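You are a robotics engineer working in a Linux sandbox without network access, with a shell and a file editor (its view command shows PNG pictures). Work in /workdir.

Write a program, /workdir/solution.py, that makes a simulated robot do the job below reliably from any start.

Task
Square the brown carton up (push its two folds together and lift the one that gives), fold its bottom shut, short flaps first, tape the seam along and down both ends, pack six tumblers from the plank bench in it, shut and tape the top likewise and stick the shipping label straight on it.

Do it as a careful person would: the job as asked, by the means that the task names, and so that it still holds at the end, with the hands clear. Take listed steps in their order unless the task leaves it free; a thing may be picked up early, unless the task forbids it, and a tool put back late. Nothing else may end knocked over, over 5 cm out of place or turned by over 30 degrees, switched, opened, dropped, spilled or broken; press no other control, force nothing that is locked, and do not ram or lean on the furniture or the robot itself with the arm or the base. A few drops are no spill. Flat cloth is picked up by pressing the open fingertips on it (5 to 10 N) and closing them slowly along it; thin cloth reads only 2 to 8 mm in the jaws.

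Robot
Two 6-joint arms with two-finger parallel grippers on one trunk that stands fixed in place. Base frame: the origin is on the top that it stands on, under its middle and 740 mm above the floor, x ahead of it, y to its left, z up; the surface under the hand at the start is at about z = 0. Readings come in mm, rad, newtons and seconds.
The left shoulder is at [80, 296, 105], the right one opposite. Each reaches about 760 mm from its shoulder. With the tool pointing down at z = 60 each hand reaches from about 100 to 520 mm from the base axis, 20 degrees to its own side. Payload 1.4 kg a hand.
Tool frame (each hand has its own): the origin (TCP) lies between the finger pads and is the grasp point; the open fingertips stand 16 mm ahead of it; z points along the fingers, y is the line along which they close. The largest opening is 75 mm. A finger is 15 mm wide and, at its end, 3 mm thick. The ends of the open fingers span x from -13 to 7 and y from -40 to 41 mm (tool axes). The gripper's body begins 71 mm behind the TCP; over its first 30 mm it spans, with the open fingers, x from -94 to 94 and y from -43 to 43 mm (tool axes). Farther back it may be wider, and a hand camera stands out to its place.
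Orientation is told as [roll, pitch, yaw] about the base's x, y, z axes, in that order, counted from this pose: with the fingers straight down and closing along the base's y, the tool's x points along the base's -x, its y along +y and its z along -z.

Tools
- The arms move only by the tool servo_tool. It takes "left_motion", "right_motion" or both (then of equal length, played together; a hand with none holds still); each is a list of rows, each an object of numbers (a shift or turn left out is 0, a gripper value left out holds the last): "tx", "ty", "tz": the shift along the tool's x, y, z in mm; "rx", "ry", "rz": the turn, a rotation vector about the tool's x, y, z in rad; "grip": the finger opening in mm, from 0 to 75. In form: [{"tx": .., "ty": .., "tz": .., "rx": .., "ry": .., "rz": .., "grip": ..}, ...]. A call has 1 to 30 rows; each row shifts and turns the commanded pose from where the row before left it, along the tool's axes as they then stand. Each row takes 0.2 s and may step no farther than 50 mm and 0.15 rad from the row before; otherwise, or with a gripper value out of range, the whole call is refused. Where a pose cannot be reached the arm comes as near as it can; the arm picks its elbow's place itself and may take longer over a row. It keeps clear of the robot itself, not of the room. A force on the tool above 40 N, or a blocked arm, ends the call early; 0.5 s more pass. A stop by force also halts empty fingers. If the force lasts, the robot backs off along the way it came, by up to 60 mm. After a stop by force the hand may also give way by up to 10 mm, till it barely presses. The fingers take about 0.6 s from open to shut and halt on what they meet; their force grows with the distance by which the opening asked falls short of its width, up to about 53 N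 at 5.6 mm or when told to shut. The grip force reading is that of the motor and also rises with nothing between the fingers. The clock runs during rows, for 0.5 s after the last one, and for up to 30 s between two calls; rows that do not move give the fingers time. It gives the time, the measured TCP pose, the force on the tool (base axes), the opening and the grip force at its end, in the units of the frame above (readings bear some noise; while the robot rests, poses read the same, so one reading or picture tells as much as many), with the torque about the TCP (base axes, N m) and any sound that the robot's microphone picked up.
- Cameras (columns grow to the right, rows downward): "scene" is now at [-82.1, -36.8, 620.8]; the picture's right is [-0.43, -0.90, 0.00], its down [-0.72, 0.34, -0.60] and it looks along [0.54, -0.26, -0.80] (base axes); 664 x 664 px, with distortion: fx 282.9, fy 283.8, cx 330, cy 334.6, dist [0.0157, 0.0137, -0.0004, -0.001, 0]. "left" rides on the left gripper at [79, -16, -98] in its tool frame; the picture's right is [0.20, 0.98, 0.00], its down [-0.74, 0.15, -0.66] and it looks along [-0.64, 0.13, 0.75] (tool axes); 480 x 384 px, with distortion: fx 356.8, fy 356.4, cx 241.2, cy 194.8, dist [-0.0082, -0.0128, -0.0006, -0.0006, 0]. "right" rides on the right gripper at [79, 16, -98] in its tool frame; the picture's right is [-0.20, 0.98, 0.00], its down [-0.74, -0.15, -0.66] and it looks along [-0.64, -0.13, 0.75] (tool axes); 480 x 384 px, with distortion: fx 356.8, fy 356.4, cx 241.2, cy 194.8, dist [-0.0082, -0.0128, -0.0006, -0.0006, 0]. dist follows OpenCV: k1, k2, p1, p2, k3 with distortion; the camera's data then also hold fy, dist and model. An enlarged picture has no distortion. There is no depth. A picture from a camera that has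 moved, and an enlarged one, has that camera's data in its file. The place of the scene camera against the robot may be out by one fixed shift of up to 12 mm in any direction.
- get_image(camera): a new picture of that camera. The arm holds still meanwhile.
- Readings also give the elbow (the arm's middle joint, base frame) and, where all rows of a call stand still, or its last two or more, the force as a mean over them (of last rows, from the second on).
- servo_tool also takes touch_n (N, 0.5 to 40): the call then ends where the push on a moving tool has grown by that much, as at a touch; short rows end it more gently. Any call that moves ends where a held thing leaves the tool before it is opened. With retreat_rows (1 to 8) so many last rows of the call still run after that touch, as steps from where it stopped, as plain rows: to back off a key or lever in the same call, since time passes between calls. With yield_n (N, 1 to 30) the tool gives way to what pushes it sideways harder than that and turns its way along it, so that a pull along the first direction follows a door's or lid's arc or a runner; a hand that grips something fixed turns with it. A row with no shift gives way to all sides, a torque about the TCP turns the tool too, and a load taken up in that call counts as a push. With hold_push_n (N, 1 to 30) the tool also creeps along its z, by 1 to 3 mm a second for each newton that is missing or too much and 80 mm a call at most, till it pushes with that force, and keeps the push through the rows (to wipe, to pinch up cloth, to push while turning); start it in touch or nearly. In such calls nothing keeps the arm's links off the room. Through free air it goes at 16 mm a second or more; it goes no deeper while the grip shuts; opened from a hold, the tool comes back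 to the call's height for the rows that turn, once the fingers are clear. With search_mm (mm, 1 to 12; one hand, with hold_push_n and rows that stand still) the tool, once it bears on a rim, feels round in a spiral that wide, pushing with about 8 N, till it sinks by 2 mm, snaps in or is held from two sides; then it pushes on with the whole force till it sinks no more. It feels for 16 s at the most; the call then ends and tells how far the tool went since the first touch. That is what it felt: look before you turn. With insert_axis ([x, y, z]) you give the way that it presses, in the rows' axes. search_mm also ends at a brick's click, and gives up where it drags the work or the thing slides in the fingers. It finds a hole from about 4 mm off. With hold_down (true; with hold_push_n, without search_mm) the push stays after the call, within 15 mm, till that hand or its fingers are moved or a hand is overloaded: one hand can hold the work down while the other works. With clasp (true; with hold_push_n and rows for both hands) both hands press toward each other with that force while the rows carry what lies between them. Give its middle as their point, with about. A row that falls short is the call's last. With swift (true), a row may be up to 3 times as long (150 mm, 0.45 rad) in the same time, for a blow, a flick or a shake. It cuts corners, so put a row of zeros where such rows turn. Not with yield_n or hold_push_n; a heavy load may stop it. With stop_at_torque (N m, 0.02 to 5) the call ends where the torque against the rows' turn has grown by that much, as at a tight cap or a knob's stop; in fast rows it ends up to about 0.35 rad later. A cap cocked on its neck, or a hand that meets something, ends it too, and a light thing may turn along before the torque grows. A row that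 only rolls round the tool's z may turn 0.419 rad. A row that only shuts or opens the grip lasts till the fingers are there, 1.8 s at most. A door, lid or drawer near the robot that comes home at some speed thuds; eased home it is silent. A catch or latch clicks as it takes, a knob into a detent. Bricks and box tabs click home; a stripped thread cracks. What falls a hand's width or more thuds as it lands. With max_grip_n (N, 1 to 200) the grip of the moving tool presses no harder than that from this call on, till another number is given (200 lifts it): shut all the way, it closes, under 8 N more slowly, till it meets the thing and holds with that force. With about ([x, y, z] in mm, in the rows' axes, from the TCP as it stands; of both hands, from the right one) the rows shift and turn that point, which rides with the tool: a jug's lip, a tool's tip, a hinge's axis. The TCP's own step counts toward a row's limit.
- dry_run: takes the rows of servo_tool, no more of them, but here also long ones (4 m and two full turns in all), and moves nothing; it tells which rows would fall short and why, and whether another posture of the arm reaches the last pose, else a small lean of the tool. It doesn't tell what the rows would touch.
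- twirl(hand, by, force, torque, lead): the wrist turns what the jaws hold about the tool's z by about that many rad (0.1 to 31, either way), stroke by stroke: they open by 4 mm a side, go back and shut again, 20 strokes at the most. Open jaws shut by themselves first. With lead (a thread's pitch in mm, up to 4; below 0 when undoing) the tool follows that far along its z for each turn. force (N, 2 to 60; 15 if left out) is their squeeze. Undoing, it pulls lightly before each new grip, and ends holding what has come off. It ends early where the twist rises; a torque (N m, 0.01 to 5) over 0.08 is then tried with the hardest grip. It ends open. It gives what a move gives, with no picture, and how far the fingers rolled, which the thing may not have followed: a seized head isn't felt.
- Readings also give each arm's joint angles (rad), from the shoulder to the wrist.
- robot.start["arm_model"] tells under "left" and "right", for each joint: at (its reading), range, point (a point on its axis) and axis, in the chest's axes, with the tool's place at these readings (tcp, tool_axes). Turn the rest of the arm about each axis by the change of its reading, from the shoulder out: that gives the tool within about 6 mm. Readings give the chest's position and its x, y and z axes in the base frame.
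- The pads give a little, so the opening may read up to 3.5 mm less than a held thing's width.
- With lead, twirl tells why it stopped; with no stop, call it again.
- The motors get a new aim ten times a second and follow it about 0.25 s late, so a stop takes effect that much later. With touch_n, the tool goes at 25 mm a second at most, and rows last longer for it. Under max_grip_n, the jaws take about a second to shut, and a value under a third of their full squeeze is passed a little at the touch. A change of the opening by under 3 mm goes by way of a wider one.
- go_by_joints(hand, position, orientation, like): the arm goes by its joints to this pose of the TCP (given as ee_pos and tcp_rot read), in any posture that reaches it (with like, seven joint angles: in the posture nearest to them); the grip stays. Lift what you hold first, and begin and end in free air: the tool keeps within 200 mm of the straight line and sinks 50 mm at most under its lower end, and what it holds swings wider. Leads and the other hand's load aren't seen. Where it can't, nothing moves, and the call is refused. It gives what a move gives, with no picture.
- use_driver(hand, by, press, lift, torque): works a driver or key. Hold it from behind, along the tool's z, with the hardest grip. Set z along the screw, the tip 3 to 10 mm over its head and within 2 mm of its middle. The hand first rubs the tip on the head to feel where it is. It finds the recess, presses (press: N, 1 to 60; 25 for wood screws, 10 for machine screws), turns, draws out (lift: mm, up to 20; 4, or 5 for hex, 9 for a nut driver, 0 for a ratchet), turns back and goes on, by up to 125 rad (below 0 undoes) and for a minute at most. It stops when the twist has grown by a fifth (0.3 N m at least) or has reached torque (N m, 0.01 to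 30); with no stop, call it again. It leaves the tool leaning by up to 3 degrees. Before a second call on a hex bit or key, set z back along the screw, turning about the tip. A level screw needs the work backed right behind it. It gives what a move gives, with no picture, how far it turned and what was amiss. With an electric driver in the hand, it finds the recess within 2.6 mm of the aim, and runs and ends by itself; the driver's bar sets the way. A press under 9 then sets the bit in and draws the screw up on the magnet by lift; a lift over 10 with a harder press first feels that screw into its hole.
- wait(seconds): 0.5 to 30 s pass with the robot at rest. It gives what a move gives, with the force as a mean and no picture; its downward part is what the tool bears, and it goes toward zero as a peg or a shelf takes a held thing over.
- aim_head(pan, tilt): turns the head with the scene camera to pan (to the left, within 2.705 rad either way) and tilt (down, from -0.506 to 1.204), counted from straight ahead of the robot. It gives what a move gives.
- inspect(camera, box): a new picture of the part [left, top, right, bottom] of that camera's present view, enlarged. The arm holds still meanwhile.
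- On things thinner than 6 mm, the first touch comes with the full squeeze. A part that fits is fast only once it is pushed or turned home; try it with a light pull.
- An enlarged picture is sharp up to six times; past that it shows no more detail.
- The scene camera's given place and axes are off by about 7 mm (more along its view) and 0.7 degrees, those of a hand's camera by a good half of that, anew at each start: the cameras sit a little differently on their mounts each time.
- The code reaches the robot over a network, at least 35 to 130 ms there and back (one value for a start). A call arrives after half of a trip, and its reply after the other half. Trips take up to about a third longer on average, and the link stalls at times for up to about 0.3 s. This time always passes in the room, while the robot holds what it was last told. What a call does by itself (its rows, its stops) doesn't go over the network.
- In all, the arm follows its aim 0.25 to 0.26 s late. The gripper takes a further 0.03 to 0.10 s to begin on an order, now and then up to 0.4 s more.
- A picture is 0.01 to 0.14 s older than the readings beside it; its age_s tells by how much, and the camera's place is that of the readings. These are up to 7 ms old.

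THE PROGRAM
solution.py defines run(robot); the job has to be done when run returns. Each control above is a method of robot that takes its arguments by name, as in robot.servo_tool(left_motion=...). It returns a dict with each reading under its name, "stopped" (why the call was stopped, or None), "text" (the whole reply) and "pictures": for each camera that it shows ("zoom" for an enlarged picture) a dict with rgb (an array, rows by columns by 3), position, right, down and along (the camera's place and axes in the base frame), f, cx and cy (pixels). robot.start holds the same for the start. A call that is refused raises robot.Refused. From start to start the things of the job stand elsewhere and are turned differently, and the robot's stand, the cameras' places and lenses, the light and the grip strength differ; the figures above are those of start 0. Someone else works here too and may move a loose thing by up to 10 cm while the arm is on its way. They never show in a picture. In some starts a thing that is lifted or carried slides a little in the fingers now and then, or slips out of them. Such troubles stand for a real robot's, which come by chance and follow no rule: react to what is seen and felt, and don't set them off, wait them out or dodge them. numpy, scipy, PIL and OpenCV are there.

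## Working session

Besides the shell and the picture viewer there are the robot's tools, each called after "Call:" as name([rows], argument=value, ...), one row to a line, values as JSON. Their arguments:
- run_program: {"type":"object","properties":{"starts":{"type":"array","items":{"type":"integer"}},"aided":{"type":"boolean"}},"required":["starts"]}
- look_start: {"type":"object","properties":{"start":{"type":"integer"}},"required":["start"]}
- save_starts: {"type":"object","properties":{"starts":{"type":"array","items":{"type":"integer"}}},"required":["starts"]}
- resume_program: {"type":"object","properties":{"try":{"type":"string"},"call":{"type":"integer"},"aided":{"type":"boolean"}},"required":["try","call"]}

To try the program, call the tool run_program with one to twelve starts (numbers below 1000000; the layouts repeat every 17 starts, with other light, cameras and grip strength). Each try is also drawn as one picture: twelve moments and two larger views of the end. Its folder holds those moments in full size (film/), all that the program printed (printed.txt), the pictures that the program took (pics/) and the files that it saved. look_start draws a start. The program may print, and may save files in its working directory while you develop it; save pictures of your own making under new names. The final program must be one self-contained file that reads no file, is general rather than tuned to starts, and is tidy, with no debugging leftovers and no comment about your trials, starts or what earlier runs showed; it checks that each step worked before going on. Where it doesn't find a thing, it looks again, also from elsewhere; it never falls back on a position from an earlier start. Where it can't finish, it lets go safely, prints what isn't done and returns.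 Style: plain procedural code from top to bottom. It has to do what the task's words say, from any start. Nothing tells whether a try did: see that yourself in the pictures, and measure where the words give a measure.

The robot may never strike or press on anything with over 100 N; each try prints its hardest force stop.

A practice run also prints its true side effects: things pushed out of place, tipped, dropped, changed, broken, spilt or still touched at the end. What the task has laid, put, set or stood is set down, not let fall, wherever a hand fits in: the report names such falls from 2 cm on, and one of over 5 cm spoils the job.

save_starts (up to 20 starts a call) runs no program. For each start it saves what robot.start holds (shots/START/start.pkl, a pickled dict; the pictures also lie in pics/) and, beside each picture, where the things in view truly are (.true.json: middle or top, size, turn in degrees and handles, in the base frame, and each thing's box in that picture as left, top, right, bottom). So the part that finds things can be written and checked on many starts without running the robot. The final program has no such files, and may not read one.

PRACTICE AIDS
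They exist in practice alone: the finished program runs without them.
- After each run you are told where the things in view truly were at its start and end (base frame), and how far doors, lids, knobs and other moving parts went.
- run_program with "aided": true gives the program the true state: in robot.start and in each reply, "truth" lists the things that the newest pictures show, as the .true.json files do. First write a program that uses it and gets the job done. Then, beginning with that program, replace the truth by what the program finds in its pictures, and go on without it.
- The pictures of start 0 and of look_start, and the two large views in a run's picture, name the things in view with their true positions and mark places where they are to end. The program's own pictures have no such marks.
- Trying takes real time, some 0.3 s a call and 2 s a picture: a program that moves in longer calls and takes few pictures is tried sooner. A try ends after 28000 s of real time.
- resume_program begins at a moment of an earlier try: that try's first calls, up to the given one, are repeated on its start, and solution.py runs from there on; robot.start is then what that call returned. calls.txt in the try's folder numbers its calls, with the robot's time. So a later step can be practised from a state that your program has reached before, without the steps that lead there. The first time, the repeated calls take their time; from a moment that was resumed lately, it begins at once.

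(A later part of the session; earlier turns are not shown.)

```bash
cd /workdir; cat src/a_kin.py src/b_move.py
```

```text
import itertools

import numpy as np
import cv2
from scipy.optimize import least_squares
from scipy.spatial.distance import cdist
from scipy.spatial.transform import Rotation

# ---------------------------------------------------------------- geometry

SIDE = {'left': 1, 'right': -1}
OTHER = {'left': 'right', 'right': 'left'}
TOOL_DOWN = np.diag([-1.0, 1.0, -1.0])
Q_LOW = np.array([-2.583, -1.536, 0.035, -1.536, 0.035, -2.059])
Q_HIGH = np.array([3.019, 2.059, 3.054, 1.536, 3.107, 2.059])
UPPER_ARM, FOREARM, FOREARM_BEND, WRIST, HAND, CRANK = 264.0, 252.2, 0.2402, 74.0, 166.3, 44.0
X, Y, Z = np.eye(3)


def vec(*values):
    return np.array(values, float)


def unit(v):
    return np.asarray(v, float) / np.linalg.norm(v)


def wrap(angle):
    return (angle + np.pi) % (2 * np.pi) - np.pi


def rx(a):
    c, s = np.cos(a), np.sin(a)
    return np.array([[1, 0, 0], [0, c, -s], [0, s, c]])


def ry(a):
    c, s = np.cos(a), np.sin(a)
    return np.array([[c, 0, s], [0, 1, 0], [-s, 0, c]])


def rz(a):
    c, s = np.cos(a), np.sin(a)
    return np.array([[c, -s, 0], [s, c, 0], [0, 0, 1]])


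def turn_matrix(rotvec):
    return cv2.Rodrigues(np.asarray(rotvec, float))[0]


def turn_vector(R):
    return Rotation.from_matrix(R).as_rotvec()


def pose(position=(0, 0, 0), R=None):
    T = np.eye(4)
    T[:3, 3] = position
    if R is not None:
        T[:3, :3] = R
    return T


def inverse(T):
    return pose(-T[:3, :3].T @ T[:3, 3], T[:3, :3].T)


def apply(T, points):
    return np.asarray(points, float) @ T[:3, :3].T + T[:3, 3]


def shifted(T, by):
    return pose(T[:3, 3] + by, T[:3, :3])


def tool_axes(along, closing):
    """Tool orientation from the fingers' direction and their closing line."""
    z = unit(along)
    y = unit(closing - np.dot(closing, z) * z)
    return np.column_stack([np.cross(y, z), y, z])


def arm_chain(hand, q):
    """Tool pose and the shoulder, elbow, two wrist points and the wrist motor's end for joint angles q."""
    s = -SIDE[hand]
    swing = rz(s * q[0])
    shoulder = vec(60, 300 * SIDE[hand], 105.1) + 20 * swing[:, 0]
    elbow = shoulder + UPPER_ARM * swing @ ry(q[1])[:, 2]
    knuckle = elbow + FOREARM * swing @ ry(q[1] + q[2] - FOREARM_BEND)[:, 2]
    B = swing @ ry(q[1] + q[2] + q[3])
    wrist = knuckle + WRIST * B[:, 2]
    R = B @ rx(s * (q[4] - np.pi / 2)) @ rz(s * q[5])
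    return pose(wrist + R @ [CRANK, 0, HAND], R), np.array([shoulder, elbow, knuckle, wrist, wrist - 72 * B[:, 0]])


def fk(hand, q):
    return arm_chain(hand, q)[0]


def ik(hand, T):
    """Joint angles for a tool pose, and their least distance from a limit (below 0: out of reach)."""
    s = -SIDE[hand]
    w = T[:3, 3] - T[:3, :3] @ [CRANK, 0, HAND] - [60, 300 * SIDE[hand], 105.1]
    swing = np.arctan2(w[1], w[0])
    M = rz(-swing) @ T[:3, :3]
    side, pitch = -np.arcsin(np.clip(M[1, 2], -1, 1)), np.arctan2(M[0, 2], M[2, 2])
    N = (ry(pitch) @ rx(side)).T @ M
    u, v = np.hypot(w[0], w[1]) - 20 - WRIST * np.sin(pitch), w[2] - WRIST * np.cos(pitch)
    c = (u * u + v * v - UPPER_ARM ** 2 - FOREARM ** 2) / (2 * UPPER_ARM * FOREARM)
    bend = np.arccos(np.clip(c, -1, 1))
    q2 = np.arctan2(u, v) - np.arctan2(FOREARM * np.sin(bend), UPPER_ARM + FOREARM * np.cos(bend))
    q3 = bend + FOREARM_BEND
    q = vec(s * swing, q2, q3, wrap(pitch - q2 - q3), np.pi / 2 + s * side, s * np.arctan2(N[1, 0], N[0, 0]))
    return q, min((q - Q_LOW).min(), (Q_HIGH - q).min(), 4 * (1 - c))


def gravity_load(hand, q):
    """Rough torque (N m) that the arm's own weight puts on each joint."""
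    T, (shoulder, elbow, knuckle, wrist, _) = arm_chain(hand, q)
    places = np.array([(shoulder + elbow) / 2, (elbow + knuckle) / 2, (knuckle + wrist) / 2, wrist,
                       wrist + T[:3, :3] @ [5, 0, 80]])
    weights = 9.81e-3 * vec(1.2, 1.0, 0.45, 0.4, 0.7)
    swing = rz(-SIDE[hand] * q[0])
    load = np.zeros(6)
    for joint, first, point in ((1, 0, shoulder), (2, 1, elbow), (3, 2, knuckle)):
        load[joint] = weights[first:] @ ((places[first:] - point) @ swing[:, 0])
    return load


# ---------------------------------------------------------------- moving

STATE = {}
STIFFNESS = vec(80, 80, 80, 10.5, 10.5, 10.5)


class Trouble(Exception):
    """A step of the job could not be done."""


def begin(robot):
    STATE.update(robot=robot, reading=robot.start, scene_fix=np.eye(4),
                 sag=np.zeros(6), load={h: (0, None) for h in SIDE},
                 offset={h: np.zeros(6) for h in SIDE}, shift={h: np.zeros(3) for h in SIDE},
                 mount={h: np.eye(4) for h in SIDE}, solids={}, held={h: np.zeros((0, 3)) for h in SIDE})
    STATE['command'] = {h: read_pose(h) for h in SIDE}


def read_joints(hand, reading=None):
    return np.delete((reading or STATE['reading'])[hand + '_joint angles'], 2)


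def read_pose(hand, reading=None):
    reading = reading or STATE['reading']
    R = Rotation.from_euler('xyz', reading[hand + '_tcp_rot']).as_matrix() @ TOOL_DOWN
    return pose(reading[hand + '_ee_pos'], R)


def joint_error(hand, q):
    return STATE['offset'][hand] + STATE['sag'] * gravity_load(hand, q)


def to_true(hand, T):
    """Where the tool truly is when it reads T."""
    q = ik(hand, T)[0]
    return true_pose(hand, q + joint_error(hand, q))


def true_pose(hand, q):
    return shifted(fk(hand, q), STATE['shift'][hand])


def true_joints(hand, T):
    return ik(hand, shifted(T, -STATE['shift'][hand]))[0]


def motor_joints(hand, T):
    q = true_joints(hand, T)
    return q - joint_error(hand, q - joint_error(hand, q)) + load_lead(hand, q)


def load_lead(hand, q):
    """How far the motors' aims must lead for the joints to bear what the hand carries."""
    weight, centre = STATE['load'][hand]
    return 1e-3 * weight * jacobian(hand, q, centre)[2] / STIFFNESS if weight else np.zeros(6)


def where(hand):
    return to_true(hand, read_pose(hand))


def aim(hand):
    told = ik(hand, STATE['command'][hand])[0]
    q = told + joint_error(hand, told)
    for _ in range(3):
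        read = told - load_lead(hand, q)
        q = read + joint_error(hand, read)
    return true_pose(hand, q)


def jacobian(hand, q, point):
    """How a point of the tool shifts (mm) and how the tool turns for each joint."""
    T = fk(hand, q)
    others = [fk(hand, q + 1e-4 * step) for step in np.eye(6)]
    return np.array([np.r_[apply(U, point) - apply(T, point), turn_vector(U[:3, :3] @ T[:3, :3].T)]
                     for U in others]).T / 1e-4


def pushing(hand, T, push, point=(3, 0, 16)):
    """The pose to ask for so that the soft arm, held at T, pushes with that force (N) at a point of the tool."""
    q = true_joints(hand, T)
    return true_pose(hand, q + 1e-3 * jacobian(hand, q, point)[:3].T @ np.asarray(push, float) / STIFFNESS)


def force(hand):
    return vec(*STATE['reading'][hand + '_force'])


def gap(hand):
    return STATE['reading'][hand + '_finger_gap']


def reach_margin(hand, T):
    q, margin = ik(hand, shifted(T, -STATE['shift'][hand]))
    q = q - STATE['offset'][hand]
    return min(margin, (q - Q_LOW).min(), (Q_HIGH - q).min())


def apart(A, B):
    """Distance (mm) and angle (rad) between two poses."""
    cosine = (np.trace(A[:3, :3].T @ B[:3, :3]) - 1) / 2
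    return np.linalg.norm(A[:3, 3] - B[:3, 3]), np.arccos(np.clip(cosine, -1, 1))


def between(A, B, share):
    turn = turn_vector(A[:3, :3].T @ B[:3, :3])
    return pose(A[:3, 3] + share * (B[:3, 3] - A[:3, 3]), A[:3, :3] @ turn_matrix(share * turn))


def play(paths, grips=None, **options):
    """Runs the hands through equally long lists of true poses, a row each. Gives the reason of a stop."""
    count = len(next(iter(paths.values())))
    for first in range(0, count, 30):
        motions = {}
        for hand, path in paths.items():
            rows = []
            for T in path[first:first + 30]:
                goal = fk(hand, motor_joints(hand, T))
                step = inverse(STATE['command'][hand]) @ goal
                row = dict(zip(('tx', 'ty', 'tz', 'rx', 'ry', 'rz'),
                               map(float, [*step[:3, 3], *turn_vector(step[:3, :3])])))
                if grips and hand in grips:
                    row['grip'] = float(grips[hand])
                rows.append(row)
                STATE['command'][hand] = goal
            motions[hand + '_motion'] = rows
        reading = STATE['reading'] = STATE['robot'].servo_tool(**motions, **options)
        stop = reading['stopped'] or ('out of reach' if 'out of reach' in reading['text'] else None)
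        if stop:
            print('   STOP', [l[:150] for l in reading['text'].split('\n') if ('stopped' in l and 'as was asked' not in l) or 'out of reach' in l])  # DEV
            for hand in paths:
                STATE['command'][hand] = read_pose(hand)
            return stop
    return None


def move(step=30.0, turn=0.11, grips=None, options=None, **goals):
    """Straight lines through true poses; lists for two hands are passed point by point together."""
    goals = {h: g if isinstance(g, list) else [g] for h, g in goals.items()}
    last = {h: aim(h) for h in goals}
    paths = {h: [] for h in goals}
    for k in range(max(map(len, goals.values()))):
        ends = {h: g[min(k, len(g) - 1)] for h, g in goals.items()}
        spans = np.array([apart(last[h], ends[h]) for h in goals])
        count = max(1, int(np.ceil((spans / [step, turn]).max() - 1e-6)))
        for h in goals:
            paths[h] += [between(last[h], ends[h], (i + 1) / count) for i in range(count)]
        last = ends
    for h, path in paths.items():
        if min(reach_margin(h, T) for T in path) < 0:
            raise Trouble('the %s hand cannot reach along its way' % h)
    return play(paths, grips, **(options or {}))


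def steer(goals, pushes=None, lead=None, within=3.0, rounds=3, step=10.0, most=30.0):
    """Brings the fingertips to their goals against what resists, aiming beyond by what they fall short.
    Gives that lead, to be kept for the next stretch."""
    lead = dict(lead or {h: np.zeros(3) for h in goals})
    for _ in range(rounds):
        move(step=step, **{h: shifted(pushing(h, T, (pushes or {}).get(h, 0 * Z)), lead[h]) for h, T in goals.items()})
        short = {h: apply(T, TIP) - apply(where(h), TIP) for h, T in goals.items()}
        print('      short', *[short[h].round() for h in goals])  # DEV
        if max(map(np.linalg.norm, short.values())) < within:
            break
        for h in goals:
            lead[h] = np.clip(lead[h] + short[h], -most, most)
    return lead


def joint_path(hand, waypoints, step=42.0):
    path = []
    for qa, qb in zip(waypoints, waypoints[1:]):
        probes = [true_pose(hand, qa + (qb - qa) * k / 8) for k in range(9)]
        spans = np.array([apart(A, B) for A, B in zip(probes, probes[1:])])
        count = max(1, int(np.ceil(8 * (spans / [step, step / 320]).max())))
        path += [true_pose(hand, qa + (qb - qa) * (k + 1) / count) for k in range(count)]
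    return path


def swing(grips=None, **goals):
    """Moves by the joints to true joint angles."""
    paths = {h: joint_path(h, [true_joints(h, aim(h)), np.asarray(q, float)]) for h, q in goals.items()}
    count = max(map(len, paths.values()))
    return play({h: p + p[-1:] * (count - len(p)) for h, p in paths.items()}, grips)


def set_grip(hand, opening, **options):
    play({hand: [aim(hand)]}, {hand: opening}, **options)
    return gap(hand)
```

```bash
cd /workdir; cat src/b_room.py src/c_cam.py
```

```text
# ---------------------------------------------------------------- room to move

TIP = vec(3, 0, 16)


def hand_points(hand, opening):
    """Points on the outline of a gripper and its camera, in the tool's frame."""
    points = []
    for s in (1, -1):
        for x, z, thick in ((7, 16, 2), (-4, 16, 2), (7, -15, 7), (-35, -15, 7), (7, -40, 18), (-62, -42, 18),
                            (-92, -58, 27), (-45, -58, 27), (7, -58, 27)):
            points += [(x, s * opening / 2, z), (x, s * min(opening / 2 + thick, 56), z)]
        points += [(x, s * 43, z) for x in (-92, -45, 5) for z in (-70, -95)]
    points += [(-CRANK + 30 * np.cos(a), 30 * np.sin(a), z) for a in np.arange(8) * np.pi / 4 for z in (-120, -155, -190)]
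    side = -16 * SIDE[hand]
    points += [vec(90, side, -116) + 18 * s * axis for s in (1, -1) for axis in np.eye(3)]
    return np.array(points + [(x, side / 2, -123) for x in (10, 35, 60)], float)


def line_distance(points, a, b):
    share = np.clip((points - a) @ (b - a) / ((b - a) @ (b - a)), 0, 1)
    return np.linalg.norm(points - a - share[:, None] * (b - a), axis=1).min()


def room(hand, T, outline):
    """The least of a pose's margins, in mm: to the bench, to the robot's own body and (scaled) to the joints' limits."""
    margin = 100 * reach_margin(hand, T)
    if margin < 0:
        return margin
    shoulder, elbow, knuckle, wrist, motor = arm_chain(hand, true_joints(hand, T))[1] + STATE['shift'][hand]
    points = apply(T, outline)
    body = points[outline[:, 2] < -30]
    arm = np.vstack([np.linspace(shoulder, elbow, 6), np.linspace(elbow, knuckle, 6), [wrist, motor]])
    foot = vec(60, 300 * SIDE[hand], 0)
    return min(margin, body[:, 2].min() - 5, min(knuckle[2], wrist[2], motor[2]) - 45,
               line_distance(points, foot, foot + 110 * Z) - 72, line_distance(points, shoulder, elbow) - 57,
               line_distance(points, 0 * Z, 600 * Z) - 32, line_distance(points, 0 * Z, 30 * Z) - 55,
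               line_distance(arm, 0 * Z, 600 * Z) - 62)


def raised(hand, T, height):
    """The pose that much higher, leaning away from the arm's base as little as the wrist allows."""
    across = unit(np.cross(T[:3, 3] - [60, 300 * SIDE[hand], 0], Z))
    poses = [pose(T[:3, 3] + height * Z, turn_matrix(tilt * across) @ T[:3, :3]) for tilt in np.arange(0, 0.8, 0.04)]
    return next((U for U in poses if reach_margin(hand, U) > 0.08), poses[0])


def solid(centre, yaw, size):
    """An upright box that the arms keep clear of."""
    return inverse(pose(centre, rz(yaw))), np.asarray(size, float) / 2


def solid_distance(points, box):
    over = np.abs(apply(box[0], points)) - box[1]
    return np.linalg.norm(np.maximum(over, 0), axis=-1) + np.minimum(over.max(-1), 0)


def body_points(hand, T, outline):
    """Points of a hand, its load and its arm, with the thickness around each."""
    joints = arm_chain(hand, true_joints(hand, T))[1] + STATE['shift'][hand]
    arm = np.vstack([np.linspace(a, b, 6) for a, b in zip(joints, joints[1:])])
    points = apply(T, np.vstack([outline, STATE['held'][hand]]))
    return np.vstack([points, arm]), np.r_[np.zeros(len(points)), np.full(len(arm), 36)]


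def clearance(hand, T, outline, ignore=(), other=None):
    """Like room, and also to the things on the bench and to the points of the other arm."""
    margin = room(hand, T, outline)
    if margin < -10:
        return margin
    points, thick = body_points(hand, T, outline)
    for name, box in STATE['solids'].items():
        if name not in ignore:
            margin = min(margin, (solid_distance(points, box) - thick).min())
    if other is not None:
        margin = min(margin, (cdist(points, other[0]) - thick[:, None] - other[1]).min() - 10)
    return margin


def plan_way(hand, goal, opening, other):
    """The shortest of some ways by the joints, from direct to well raised, that keeps clear of everything."""
    outline = hand_points(hand, opening)
    first, last = true_joints(hand, aim(hand)), true_joints(hand, goal)
    lift = vec(0, 1, 1, 1, 1, 0)
    ways = [[first, last]]
    for up, over in sorted(itertools.product((0, 0.3, 0.6, 1), repeat=2), key=sum)[1:]:
        ways.append([first] + [q + share * lift * (PARKED - q) for q, share in ((first, up), (last, over)) if share] + [last])
    enough = min(25, *(clearance(hand, T, outline, other=other) - 3 for T in (aim(hand), goal)))
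    best = (-np.inf, None)
    for way in ways:
        path = joint_path(hand, way)
        margin = min(min(clearance(hand, T, outline, other=other), body_points(hand, T, outline)[0][:, 2].min()) for T in path)
        best = max(best, (margin, path), key=lambda option: option[0])
        if margin >= enough:
            break
    if best[0] < enough: print('   tight way', hand, round(best[0]), round(enough))  # DEV
    if best[0] < min(enough, 0) - 10:
        raise Trouble('no free way for the %s arm' % hand)
    return best[1]


def travel(grips=None, **goals):
    """Takes one hand or both through free air to poses that may lie far off."""
    paths = {}
    for hand, goal in goals.items():
        if reach_margin(hand, goal) < 0:
            raise Trouble('the %s hand cannot reach its goal' % hand)
        rest = OTHER[hand]
        other = None if rest in goals else body_points(rest, aim(rest), hand_points(rest, gap(rest)))
        paths[hand] = plan_way(hand, goal, (grips or {}).get(hand, gap(hand)), other)
    count = max(map(len, paths.values()))
    if play({h: p + p[-1:] * (count - len(p)) for h, p in paths.items()}, grips):
        raise Trouble('an arm met something on its way')


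def park(*hands):
    travel(**{h: true_pose(h, PARKED) for h in hands})


# ---------------------------------------------------------------- cameras

def camera_from(picture):
    """A picture with its camera's pose as told by the robot."""
    return {'rgb': picture['rgb'], 'dist': np.array(picture.get('dist', np.zeros(5)), float),
            'K': np.array([[picture['f'], 0, picture['cx']], [0, picture.get('fy', picture['f']), picture['cy']], [0, 0, 1]]),
            'T': pose(picture['position'], Rotation.from_matrix(
                np.column_stack([picture['right'], picture['down'], picture['along']])).as_matrix())}


def look(name, box=None):
    """A new picture (enlarged if a box is given) with the calibrated pose of its camera."""
    if box is None:
        reading = STATE['robot'].get_image(camera=name)
    else:
        reading = STATE['robot'].inspect(camera=name, box=[float(b) for b in box])
    view = camera_from(reading['pictures'][name if box is None else 'zoom'])
    if name == 'scene':
        view['T'] = view['T'] @ STATE['scene_fix']
    else:
        view['in_tool'] = inverse(read_pose(name)) @ view['T'] @ STATE['mount'][name]
        view['T'] = where(name) @ view['in_tool']
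    STATE['truth'] = reading.get('truth')  # DEV
    DEV_VIEW(name, view)  # DEV
    return view


def project(view, points):
    c = apply(inverse(view['T']), points)
    x, y = c[..., 0] / np.maximum(c[..., 2], 1e-3), c[..., 1] / np.maximum(c[..., 2], 1e-3)
    k1, k2, p1, p2, k3 = view['dist']
    if view['dist'].any():
        x, y = np.clip(x, -3, 3), np.clip(y, -3, 3)
        r2 = np.minimum(x * x + y * y, 3.5)
        g = 1 + r2 * (k1 + r2 * (k2 + r2 * k3))
        x, y = x * g + 2 * p1 * x * y + p2 * (r2 + 2 * x * x), y * g + p1 * (r2 + 2 * y * y) + 2 * p2 * x * y
    K = view['K']
    return np.stack([K[0, 0] * x + K[0, 2], K[1, 1] * y + K[1, 2]], -1)


def camera_rays(view, pixels):
    flat = cv2.undistortPoints(np.asarray(pixels, float).reshape(-1, 1, 2), view['K'], view['dist']).reshape(-1, 2)
    return np.column_stack([flat, np.ones(len(flat))])


def hit_level(T, rays, z=0.0):
    d = rays @ T[:3, :3].T
    return T[:3, 3] + d * ((z - T[2, 3]) / np.minimum(d[:, 2], -1e-6))[:, None]


def on_level(view, pixels, z=0.0):
    return hit_level(view['T'], camera_rays(view, pixels), z)


def sample(view, points, image=None):
    """The picture's values at points in space, and whether they lie in it."""
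    image = view['rgb'] if image is None else image
    uv = project(view, points).astype(np.float32)
    inside = (uv >= 0).all(-1) & (uv[..., 0] <= image.shape[1] - 1) & (uv[..., 1] <= image.shape[0] - 1)
    return cv2.remap(image, uv[..., 0], uv[..., 1], cv2.INTER_LINEAR, borderMode=cv2.BORDER_REPLICATE), inside


def level_grid(x0, x1, y0, y1, cell, z=0.0):
    """Points of a level plane, laid out as seen from above with x up and y to the left."""
    xs, ys = np.meshgrid(np.arange(x1, x0, -cell), np.arange(y1, y0, -cell), indexing='ij')
    return np.stack([xs, ys, np.full(xs.shape, float(z))], -1)


def look_at(points, margin=12, least=110):
    """An enlarged scene picture that holds these points."""
    whole = STATE['overview']
    uv = project(whole, points).reshape(-1, 2)
    size = whole['rgb'].shape[0]
    side = min(size, max(least, np.ptp(uv, axis=0).max() + 2 * margin))
    corner = np.clip((uv.min(0) + uv.max(0) - side) / 2, 0, size - side)
    return look('scene', [*corner, *(corner + side)])


def bench_features(view, grid):
    """Features of the bench's grain: their places on the bench and their descriptors."""
    image, inside = sample(view, grid)
    grey = np.log(cv2.cvtColor(image, cv2.COLOR_RGB2GRAY).astype(np.float32) + 10)
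    grey = cv2.GaussianBlur(grey, (0, 0), 1.2) - cv2.GaussianBlur(grey, (0, 0), 15)
    soft = cv2.GaussianBlur(image, (0, 0), 3).astype(np.float32)
    brown = soft[..., 0] > 1.3 * soft[..., 2] + 5
    mask = cv2.erode((inside & brown).astype(np.uint8), np.ones((13, 13), np.uint8))
    keys, descriptors = cv2.SIFT_create(contrastThreshold=0.02).detectAndCompute(
        np.clip(128 + 500 * grey, 0, 255).astype(np.uint8), mask)
    if descriptors is None:
        return np.zeros((0, 3)), np.zeros((0, 128), np.float32)
    at = np.array([k.pt for k in keys])
    return grid[0, 0] + at[:, 1:] * (grid[1, 0] - grid[0, 0]) + at[:, :1] * (grid[0, 1] - grid[0, 0]), descriptors


def match_features(a, b, within):
    """Pairs of bench points from two feature sets that agree on one plane."""
    if min(len(a[0]), len(b[0])) < 10:
        return None
    near = np.zeros((len(a[0]), len(b[0])), np.uint8)
    for i, place in enumerate(a[0]):
        near[i] = np.abs(b[0][:, :2] - place[:2]).max(1) < within
    pairs = np.array([(m[0].queryIdx, m[0].trainIdx) for m in cv2.BFMatcher().knnMatch(a[1], b[1], 2, near)
                      if m and m[0].distance < (0.75 * m[1].distance if len(m) == 2 else 260)])
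    if len(pairs) < 20:
        return None
    pa, pb = a[0][pairs[:, 0]], b[0][pairs[:, 1]]
    good = cv2.findHomography(pa[:, :2], pb[:, :2], cv2.RANSAC, 2.0)[1].ravel() > 0
    return (pa[good], pb[good]) if good.sum() >= 20 else None
```

```bash
cd /workdir; cat src/d_cal.py src/f_turn.py src/g_tumbler.py
```

```text
# ---------------------------------------------------------------- calibration

HOME = vec(0.0, 0.44, 1.3, 1.42, 1.57, 0.0)
PARKED = vec(0.15, -0.55, 1.2, 1.1, 1.57, 0.0)
HEAD = (-0.25, 1.0)
BENCH_TILES = [(60, 300, -330, -10), (60, 300, -10, 310), (300, 580, -330, -10), (300, 580, -10, 310)]
CALIBRATION_POSES = [(0.87, -0.13, 1.78, 1.4, 1.6, -1.68), (1.03, -0.46, 1.81, 1.09, 2.15, -1.8),
                     (1.05, -0.31, 2.24, 0.61, 2.28, -1.49), (1.49, 0.29, 1.46, 1.38, 2.34, -1.82),
                     (1.2, -0.1, 1.8, 1.2, 2.0, -0.7), (0.9, -0.2, 1.9, 1.35, 1.5, 0.2),
                     (0.78, 0.47, 1.44, 1.4, 0.82, 1.14), (1.0, 0.16, 1.28, 1.34, 1.66, 1.82),
                     (0.5, -0.46, 2.17, 0.5, 0.81, 1.83), (0.39, -0.01, 1.91, 1.26, 0.99, 1.79)]


def calibrated_poses(x, scene_T, hand_views):
    """The cameras' poses for a guess x of all errors, each in units of its usual size."""
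    fix = {'scene_fix': pose(9 * x[:3], turn_matrix(0.01 * x[3:6])), 'offset': {}, 'shift': {}, 'mount': {},
           'sag': 0.003 * np.r_[0, 0.4 + 0.6 * x[6], 1.5 + x[7], 1.5 + 2 * x[8], 0, 0]}
    for hand, own in (('left', x[9:24]), ('right', x[24:39])):
        fix['offset'][hand] = own[:6] * [0.02, 0.02, 0.025, 0.06, 0.04, 0.04]
        fix['mount'][hand] = pose(3 * own[6:9], turn_matrix(0.006 * own[9:12]))
        fix['shift'][hand] = 6 * own[12:] + (fk(hand, HOME) - fk(hand, HOME + fix['offset'][hand]))[:3, 3]
    poses = []
    for view in hand_views:
        hand = view['hand']
        tool = fk(hand, view['q'] + fix['offset'][hand] + fix['sag'] * view['load'])
        poses.append(shifted(tool, fix['shift'][hand]) @ view['in_tool'] @ fix['mount'][hand])
    return fix, scene_T @ fix['scene_fix'], poses


def calibration_errors(x, scene_T, hand_views):
    _, scene, poses = calibrated_poses(x, scene_T, hand_views)
    errors = []
    for view, T in zip(hand_views, poses):
        seen = apply(inverse(T), hit_level(scene, view['scene_rays']))
        errors.append((seen[:, :2] / seen[:, 2:] - view['rays'][:, :2] / view['rays'][:, 2:]).ravel() * 350)
    return np.concatenate(errors)


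def solve_calibration(tiles, hand_views):
    scene_T, x = tiles[0]['T'], np.zeros(39)
    grid = level_grid(40, 580, -350, 330, 1.0)
    for within, scales in ((110, (10, 2)), (6, (1.5,))):
        _, scene, poses = calibrated_poses(x, scene_T, hand_views)
        places, descriptors = [], []
        for tile, (x0, x1, y0, y1) in zip(tiles, BENCH_TILES):
            found = bench_features(tile | {'T': scene}, level_grid(x0 - 15, x1 + 15, y0 - 15, y1 + 15, 1.0))
            own = ((found[0][:, :2] >= [x0, y0]) & (found[0][:, :2] < [x1, y1])).all(1)
            places.append(found[0][own])
            descriptors.append(found[1][own])
        bench = np.vstack(places), np.vstack(descriptors)
        useful = []
        for view, T in zip(hand_views, poses):
            pairs = match_features(bench_features(view | {'T': T}, grid), bench, within)
            if pairs is not None:
                some = np.linspace(0, len(pairs[0]) - 1, min(50, len(pairs[0]))).astype(int)
                useful.append(view | {'rays': apply(inverse(T), pairs[0][some]),
                                      'scene_rays': apply(inverse(scene), pairs[1][some])})
        if min(sum(v['hand'] == hand for v in useful) for hand in SIDE) < 5:
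            raise Trouble('the hand cameras do not make out the bench')
        for scale in scales:
            def cost(x):
                e = calibration_errors(x, scene_T, useful)
                return np.r_[np.sign(e) * scale * np.sqrt(np.log1p((e / scale) ** 2)) / 3, x]
            x = least_squares(cost, x, max_nfev=12).x
        spread = np.median(np.abs(calibration_errors(x, scene_T, useful)))
        print('calibration', len(useful), spread, x.round(1))  # DEV
    if spread > 2:
        raise Trouble('the cameras do not agree with the arms')
    return calibrated_poses(x, scene_T, hand_views)[0]


def calibrate():
    """Finds the joints' offsets and the cameras' true places from the bench's grain, seen by all cameras."""
    swing(left=PARKED, right=PARKED)
    STATE['robot'].aim_head(pan=HEAD[0], tilt=HEAD[1])
    overview = STATE['overview'] = look('scene')
    tiles = [look_at(level_grid(x0 - 15, x1 + 15, y0 - 15, y1 + 15, 10)) for x0, x1, y0, y1 in BENCH_TILES]
    hand_views = []
    for hand in SIDE:
        for goal in CALIBRATION_POSES:
            swing(**{hand: goal})
            q = ik(hand, read_pose(hand))[0]
            hand_views.append(look(hand) | {'hand': hand, 'q': q, 'load': gravity_load(hand, q)})
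        swing(**{hand: PARKED})
    STATE.update(solve_calibration(tiles, hand_views))
    overview['T'] = overview['T'] @ STATE['scene_fix']


# ---------------------------------------------------------------- turning the carton over

def fingers_at(tip, R, point=TIP):
    return pose(np.asarray(tip, float) - R @ point, R)


def on_wall(spot, inward, twist, lean):
    """Both fingertips on an upright wall, their line twisted from level and the hand leaning over it."""
    closing = turn_matrix(twist) @ np.cross(Z, inward)
    return fingers_at(spot, tool_axes(np.cos(lean) * inward + np.sin(lean) * np.cross(closing, inward), closing))


def clasp_path(hand, spots, turns, inward, opening):
    """Poses that keep both fingertips on a wall while it turns, with the hand leaning where the arm has most room."""
    outline = hand_points(hand, opening)
    knots = [0, len(spots) // 2, len(spots) - 1]
    options = []
    for first in np.linspace(0.25, 0.75, 11):
        best = [max((min(room(hand, on_wall(spots[k] - back * inward, inward, turns[k] - first * turns[-1], lean), outline)
                         for back in (-15, 12)), lean) for lean in np.radians([15, 22, 30, 37])) for k in knots]
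        options.append((min(best)[0], first, [lean for _, lean in best]))
    margin, first, leans = max(options)
    print('clasp', hand, round(margin), first, np.degrees(leans))  # DEV
    return [on_wall(spot, inward, turn - first * turns[-1], np.interp(k, knots, leans))
            for k, (spot, turn) in enumerate(zip(spots, turns))]


def roll_over(start, end, axis, half, outline, angle, opening=30):
    """Clasps two opposite walls and turns the carton by a quarter about the line between the hands."""
    shares = np.r_[0, np.linspace(0, 0.82, 8), 0.82, 1]
    lifts = np.r_[0, np.full(8, 18), 0, -3]
    centres = [vec(*(start + share * (end - start)), lift - (outline @ turn_matrix(axis * angle * share).T)[:, 2].min())
               for share, lift in zip(shares, lifts)]
    turns = [axis * angle * min(share, 0.82) for share in shares]
    inward = {h: -SIDE[h] * axis for h in SIDE}
    paths = {h: clasp_path(h, [c - half * inward[h] for c in centres], turns, inward[h], opening) for h in SIDE}
    above = {h: on_wall(centres[0] - (half + 20) * inward[h] + 110 * Z, inward[h], 0 * Z, 0.65) for h in SIDE}
    goto({h: opening for h in SIDE}, **above)
    move(**{h: shifted(paths[h][0], -12 * inward[h]) for h in SIDE})
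    pushes = np.r_[np.full(len(shares) - 1, 6), 3]
    held = {h: [pushing(h, T, push * inward[h] + 0.5 * Z) for T, push in zip(paths[h], pushes)] for h in SIDE}
    move(step=6, **{h: held[h][0] for h in SIDE})
    snap()  # DEV
    move(step=12, turn=0.07, **{h: held[h][1:6] for h in SIDE})
    snap(); show('left'); show('right')  # DEV
    move(step=12, turn=0.07, **{h: held[h][6:] for h in SIDE})
    snap()  # DEV
    move(step=8, **{h: shifted(paths[h][-1], -12 * inward[h]) for h in SIDE})
    move(**{h: on_wall(centres[-1] - (half + 25) * inward[h] + 90 * Z, inward[h], 0 * Z, 0.65) for h in SIDE})


def turn_by_flap(start, goal, rim):
    """Holds an upright long flap and slides the carton from one pose on the bench to another."""
    options = []
    for hand, side, place, tilt, roll, end in itertools.product(
            SIDE, (1, -1), (-70, 0, 70), (-0.7, -0.5, 0.5, 0.7), (0, np.pi), (goal, goal @ pose(R=rz(np.pi)))):
        grasp = pose((place, 72 * side, rim - 20), ry(tilt) @ rz(roll) @ TOOL_DOWN)
        clear = pose((place, 72 * side, rim + 20), ry(np.sign(tilt) * 1.0) @ rz(roll) @ TOOL_DOWN)
        outline = hand_points(hand, 30)
        body = apply(grasp, outline[outline[:, 2] < -65])
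        poses = [start @ clear, *(between(start, end, share) @ grasp for share in np.linspace(0, 1, 5)), end @ clear]
        if (body[np.abs(body[:, 0]) < 115, 2] > rim + 8).all() and min(reach_margin(hand, T) for T in poses) > 0:
            options.append((min(room(hand, T, outline) for T in poses), hand, poses))
    margin, hand, poses = max(options, key=lambda option: option[0])
    print('turn by flap', margin, hand, poses[1][:3, 2:].T, poses[-2][:3, 2:].T)  # DEV
    goto({hand: 36}, **{hand: poses[0]})
    move(step=15, **{hand: poses[1]})
    set_grip(hand, 0, max_grip_n=200)
    move(turn=0.08, **{hand: [shifted(T, 3 * Z) for T in poses[1:-1]] + [poses[-2]]})
    set_grip(hand, 36)
    move(**{hand: poses[-1]})
    swing(**{hand: PARKED})


# ---------------------------------------------------------------- tumblers

GLASS_RADIUS, GLASS_HEIGHT, GLASS_GRIP = 24.5, 58.0, 49.0


def leaning(azimuth, tilt):
    """Fingers that point down and, by tilt, toward the azimuth; their closing line stays level."""
    return rz(azimuth) @ ry(-tilt) @ TOOL_DOWN


def note_tumbler(name, spot):
    STATE['solids'][name] = solid((*spot[:2], GLASS_HEIGHT / 2), 0, (46, 46, GLASS_HEIGHT))


def tumbler_grasp(hand, spot, tilt, ignore):
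    """The roomiest pose with that tilt for holding a tumbler at a spot on the bench, and its margin."""
    outline = hand_points(hand, 68)
    outward = np.arctan2(spot[1] - 300 * SIDE[hand], spot[0] - 60)
    best = (-np.inf, None)
    for turn in np.radians([0, 20, -20, 40, -40, 60, -60, 80, -80, 100, -100]):
        grasp = pose((*spot[:2], GLASS_GRIP), leaning(outward + turn, tilt))
        margin = min(20, *(clearance(hand, T, outline, ignore) for T in (grasp, raised(hand, grasp, 65))))
        if margin > best[0] + 1:
            best = (margin, grasp)
    return best


def take_tumbler(hand, name, grasp):
    """Grips a tumbler and lifts it. Tells whether the hand holds it."""
    travel({hand: 68}, **{hand: raised(hand, grasp, 65)})
    move(step=15, **{hand: grasp})
    set_grip(hand, 0, max_grip_n=15)
    STATE['solids'].pop(name, None)
    held = where(hand)
    ring = [(*(held[:2, 3] + GLASS_RADIUS * vec(np.cos(a), np.sin(a))), z) for a in np.arange(6) * np.pi / 3 for z in (0, 58)]
    STATE['held'][hand] = apply(inverse(held), ring)
    STATE['grip_height'] = held[2, 3]
    move(step=20, **{hand: raised(hand, grasp, 65)})
    return gap(hand) > 35


def put_tumbler(hand, name, place):
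    place = shifted(place, (STATE['grip_height'] - place[2, 3]) * Z)
    travel(**{hand: raised(hand, place, 65)})
    move(step=15, **{hand: [shifted(place, 8 * Z), shifted(place, -2 * Z)]})
    set_grip(hand, 68)
    STATE['held'][hand] = np.zeros((0, 3))
    move(step=20, **{hand: raised(hand, place, 65)})
    note_tumbler(name, place[:3, 3])


def well_path(hand, carton, x, y, heights):
    """Poses above one another in the open carton, tilted only as far as the wrist needs at each height."""
    path = []
    for z in heights:
        poses = (carton @ pose((x, y, z), leaning(-SIDE[hand] * np.pi / 2, tilt)) for tilt in np.arange(0, 0.9, 0.04))
        path.append(next(T for T in poses if reach_margin(hand, T) > 0.05))
    return path


def pack_tumbler(hand, carton, end):
    """Sets the held tumbler down in the hand's own row, and pushes it into the corner at that end (0: the middle)."""
    y, floor = 39 * SIDE[hand], 9 if end else 5
    seat = floor + STATE['grip_height']
    path = well_path(hand, carton, 38 * end, y, (245, 215, 185, 155, 120, seat + 10, seat - 2))
    travel(**{hand: path[0]})
    move(step=15, **{hand: path[1:]})
    show(hand); snap(BOX)  # DEV
    set_grip(hand, 58)
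    STATE['held'][hand] = np.zeros((0, 3))
    move(step=15, **{hand: path[4]})
    if end:
        shove = well_path(hand, carton, 0, y, (120, 56)) + well_path(hand, carton, 46 * end, y, (56,))
        set_grip(hand, 0, max_grip_n=200)
        move(step=15, **{hand: shove[:2]})
        move(step=6, **{hand: shove[2]})
        show(hand)  # DEV
        path = well_path(hand, carton, 25 * end, y, (245, 215, 185, 155, 120, 70))
    move(step=20, **{hand: path[::-1][-6 if end else -4:]})
```

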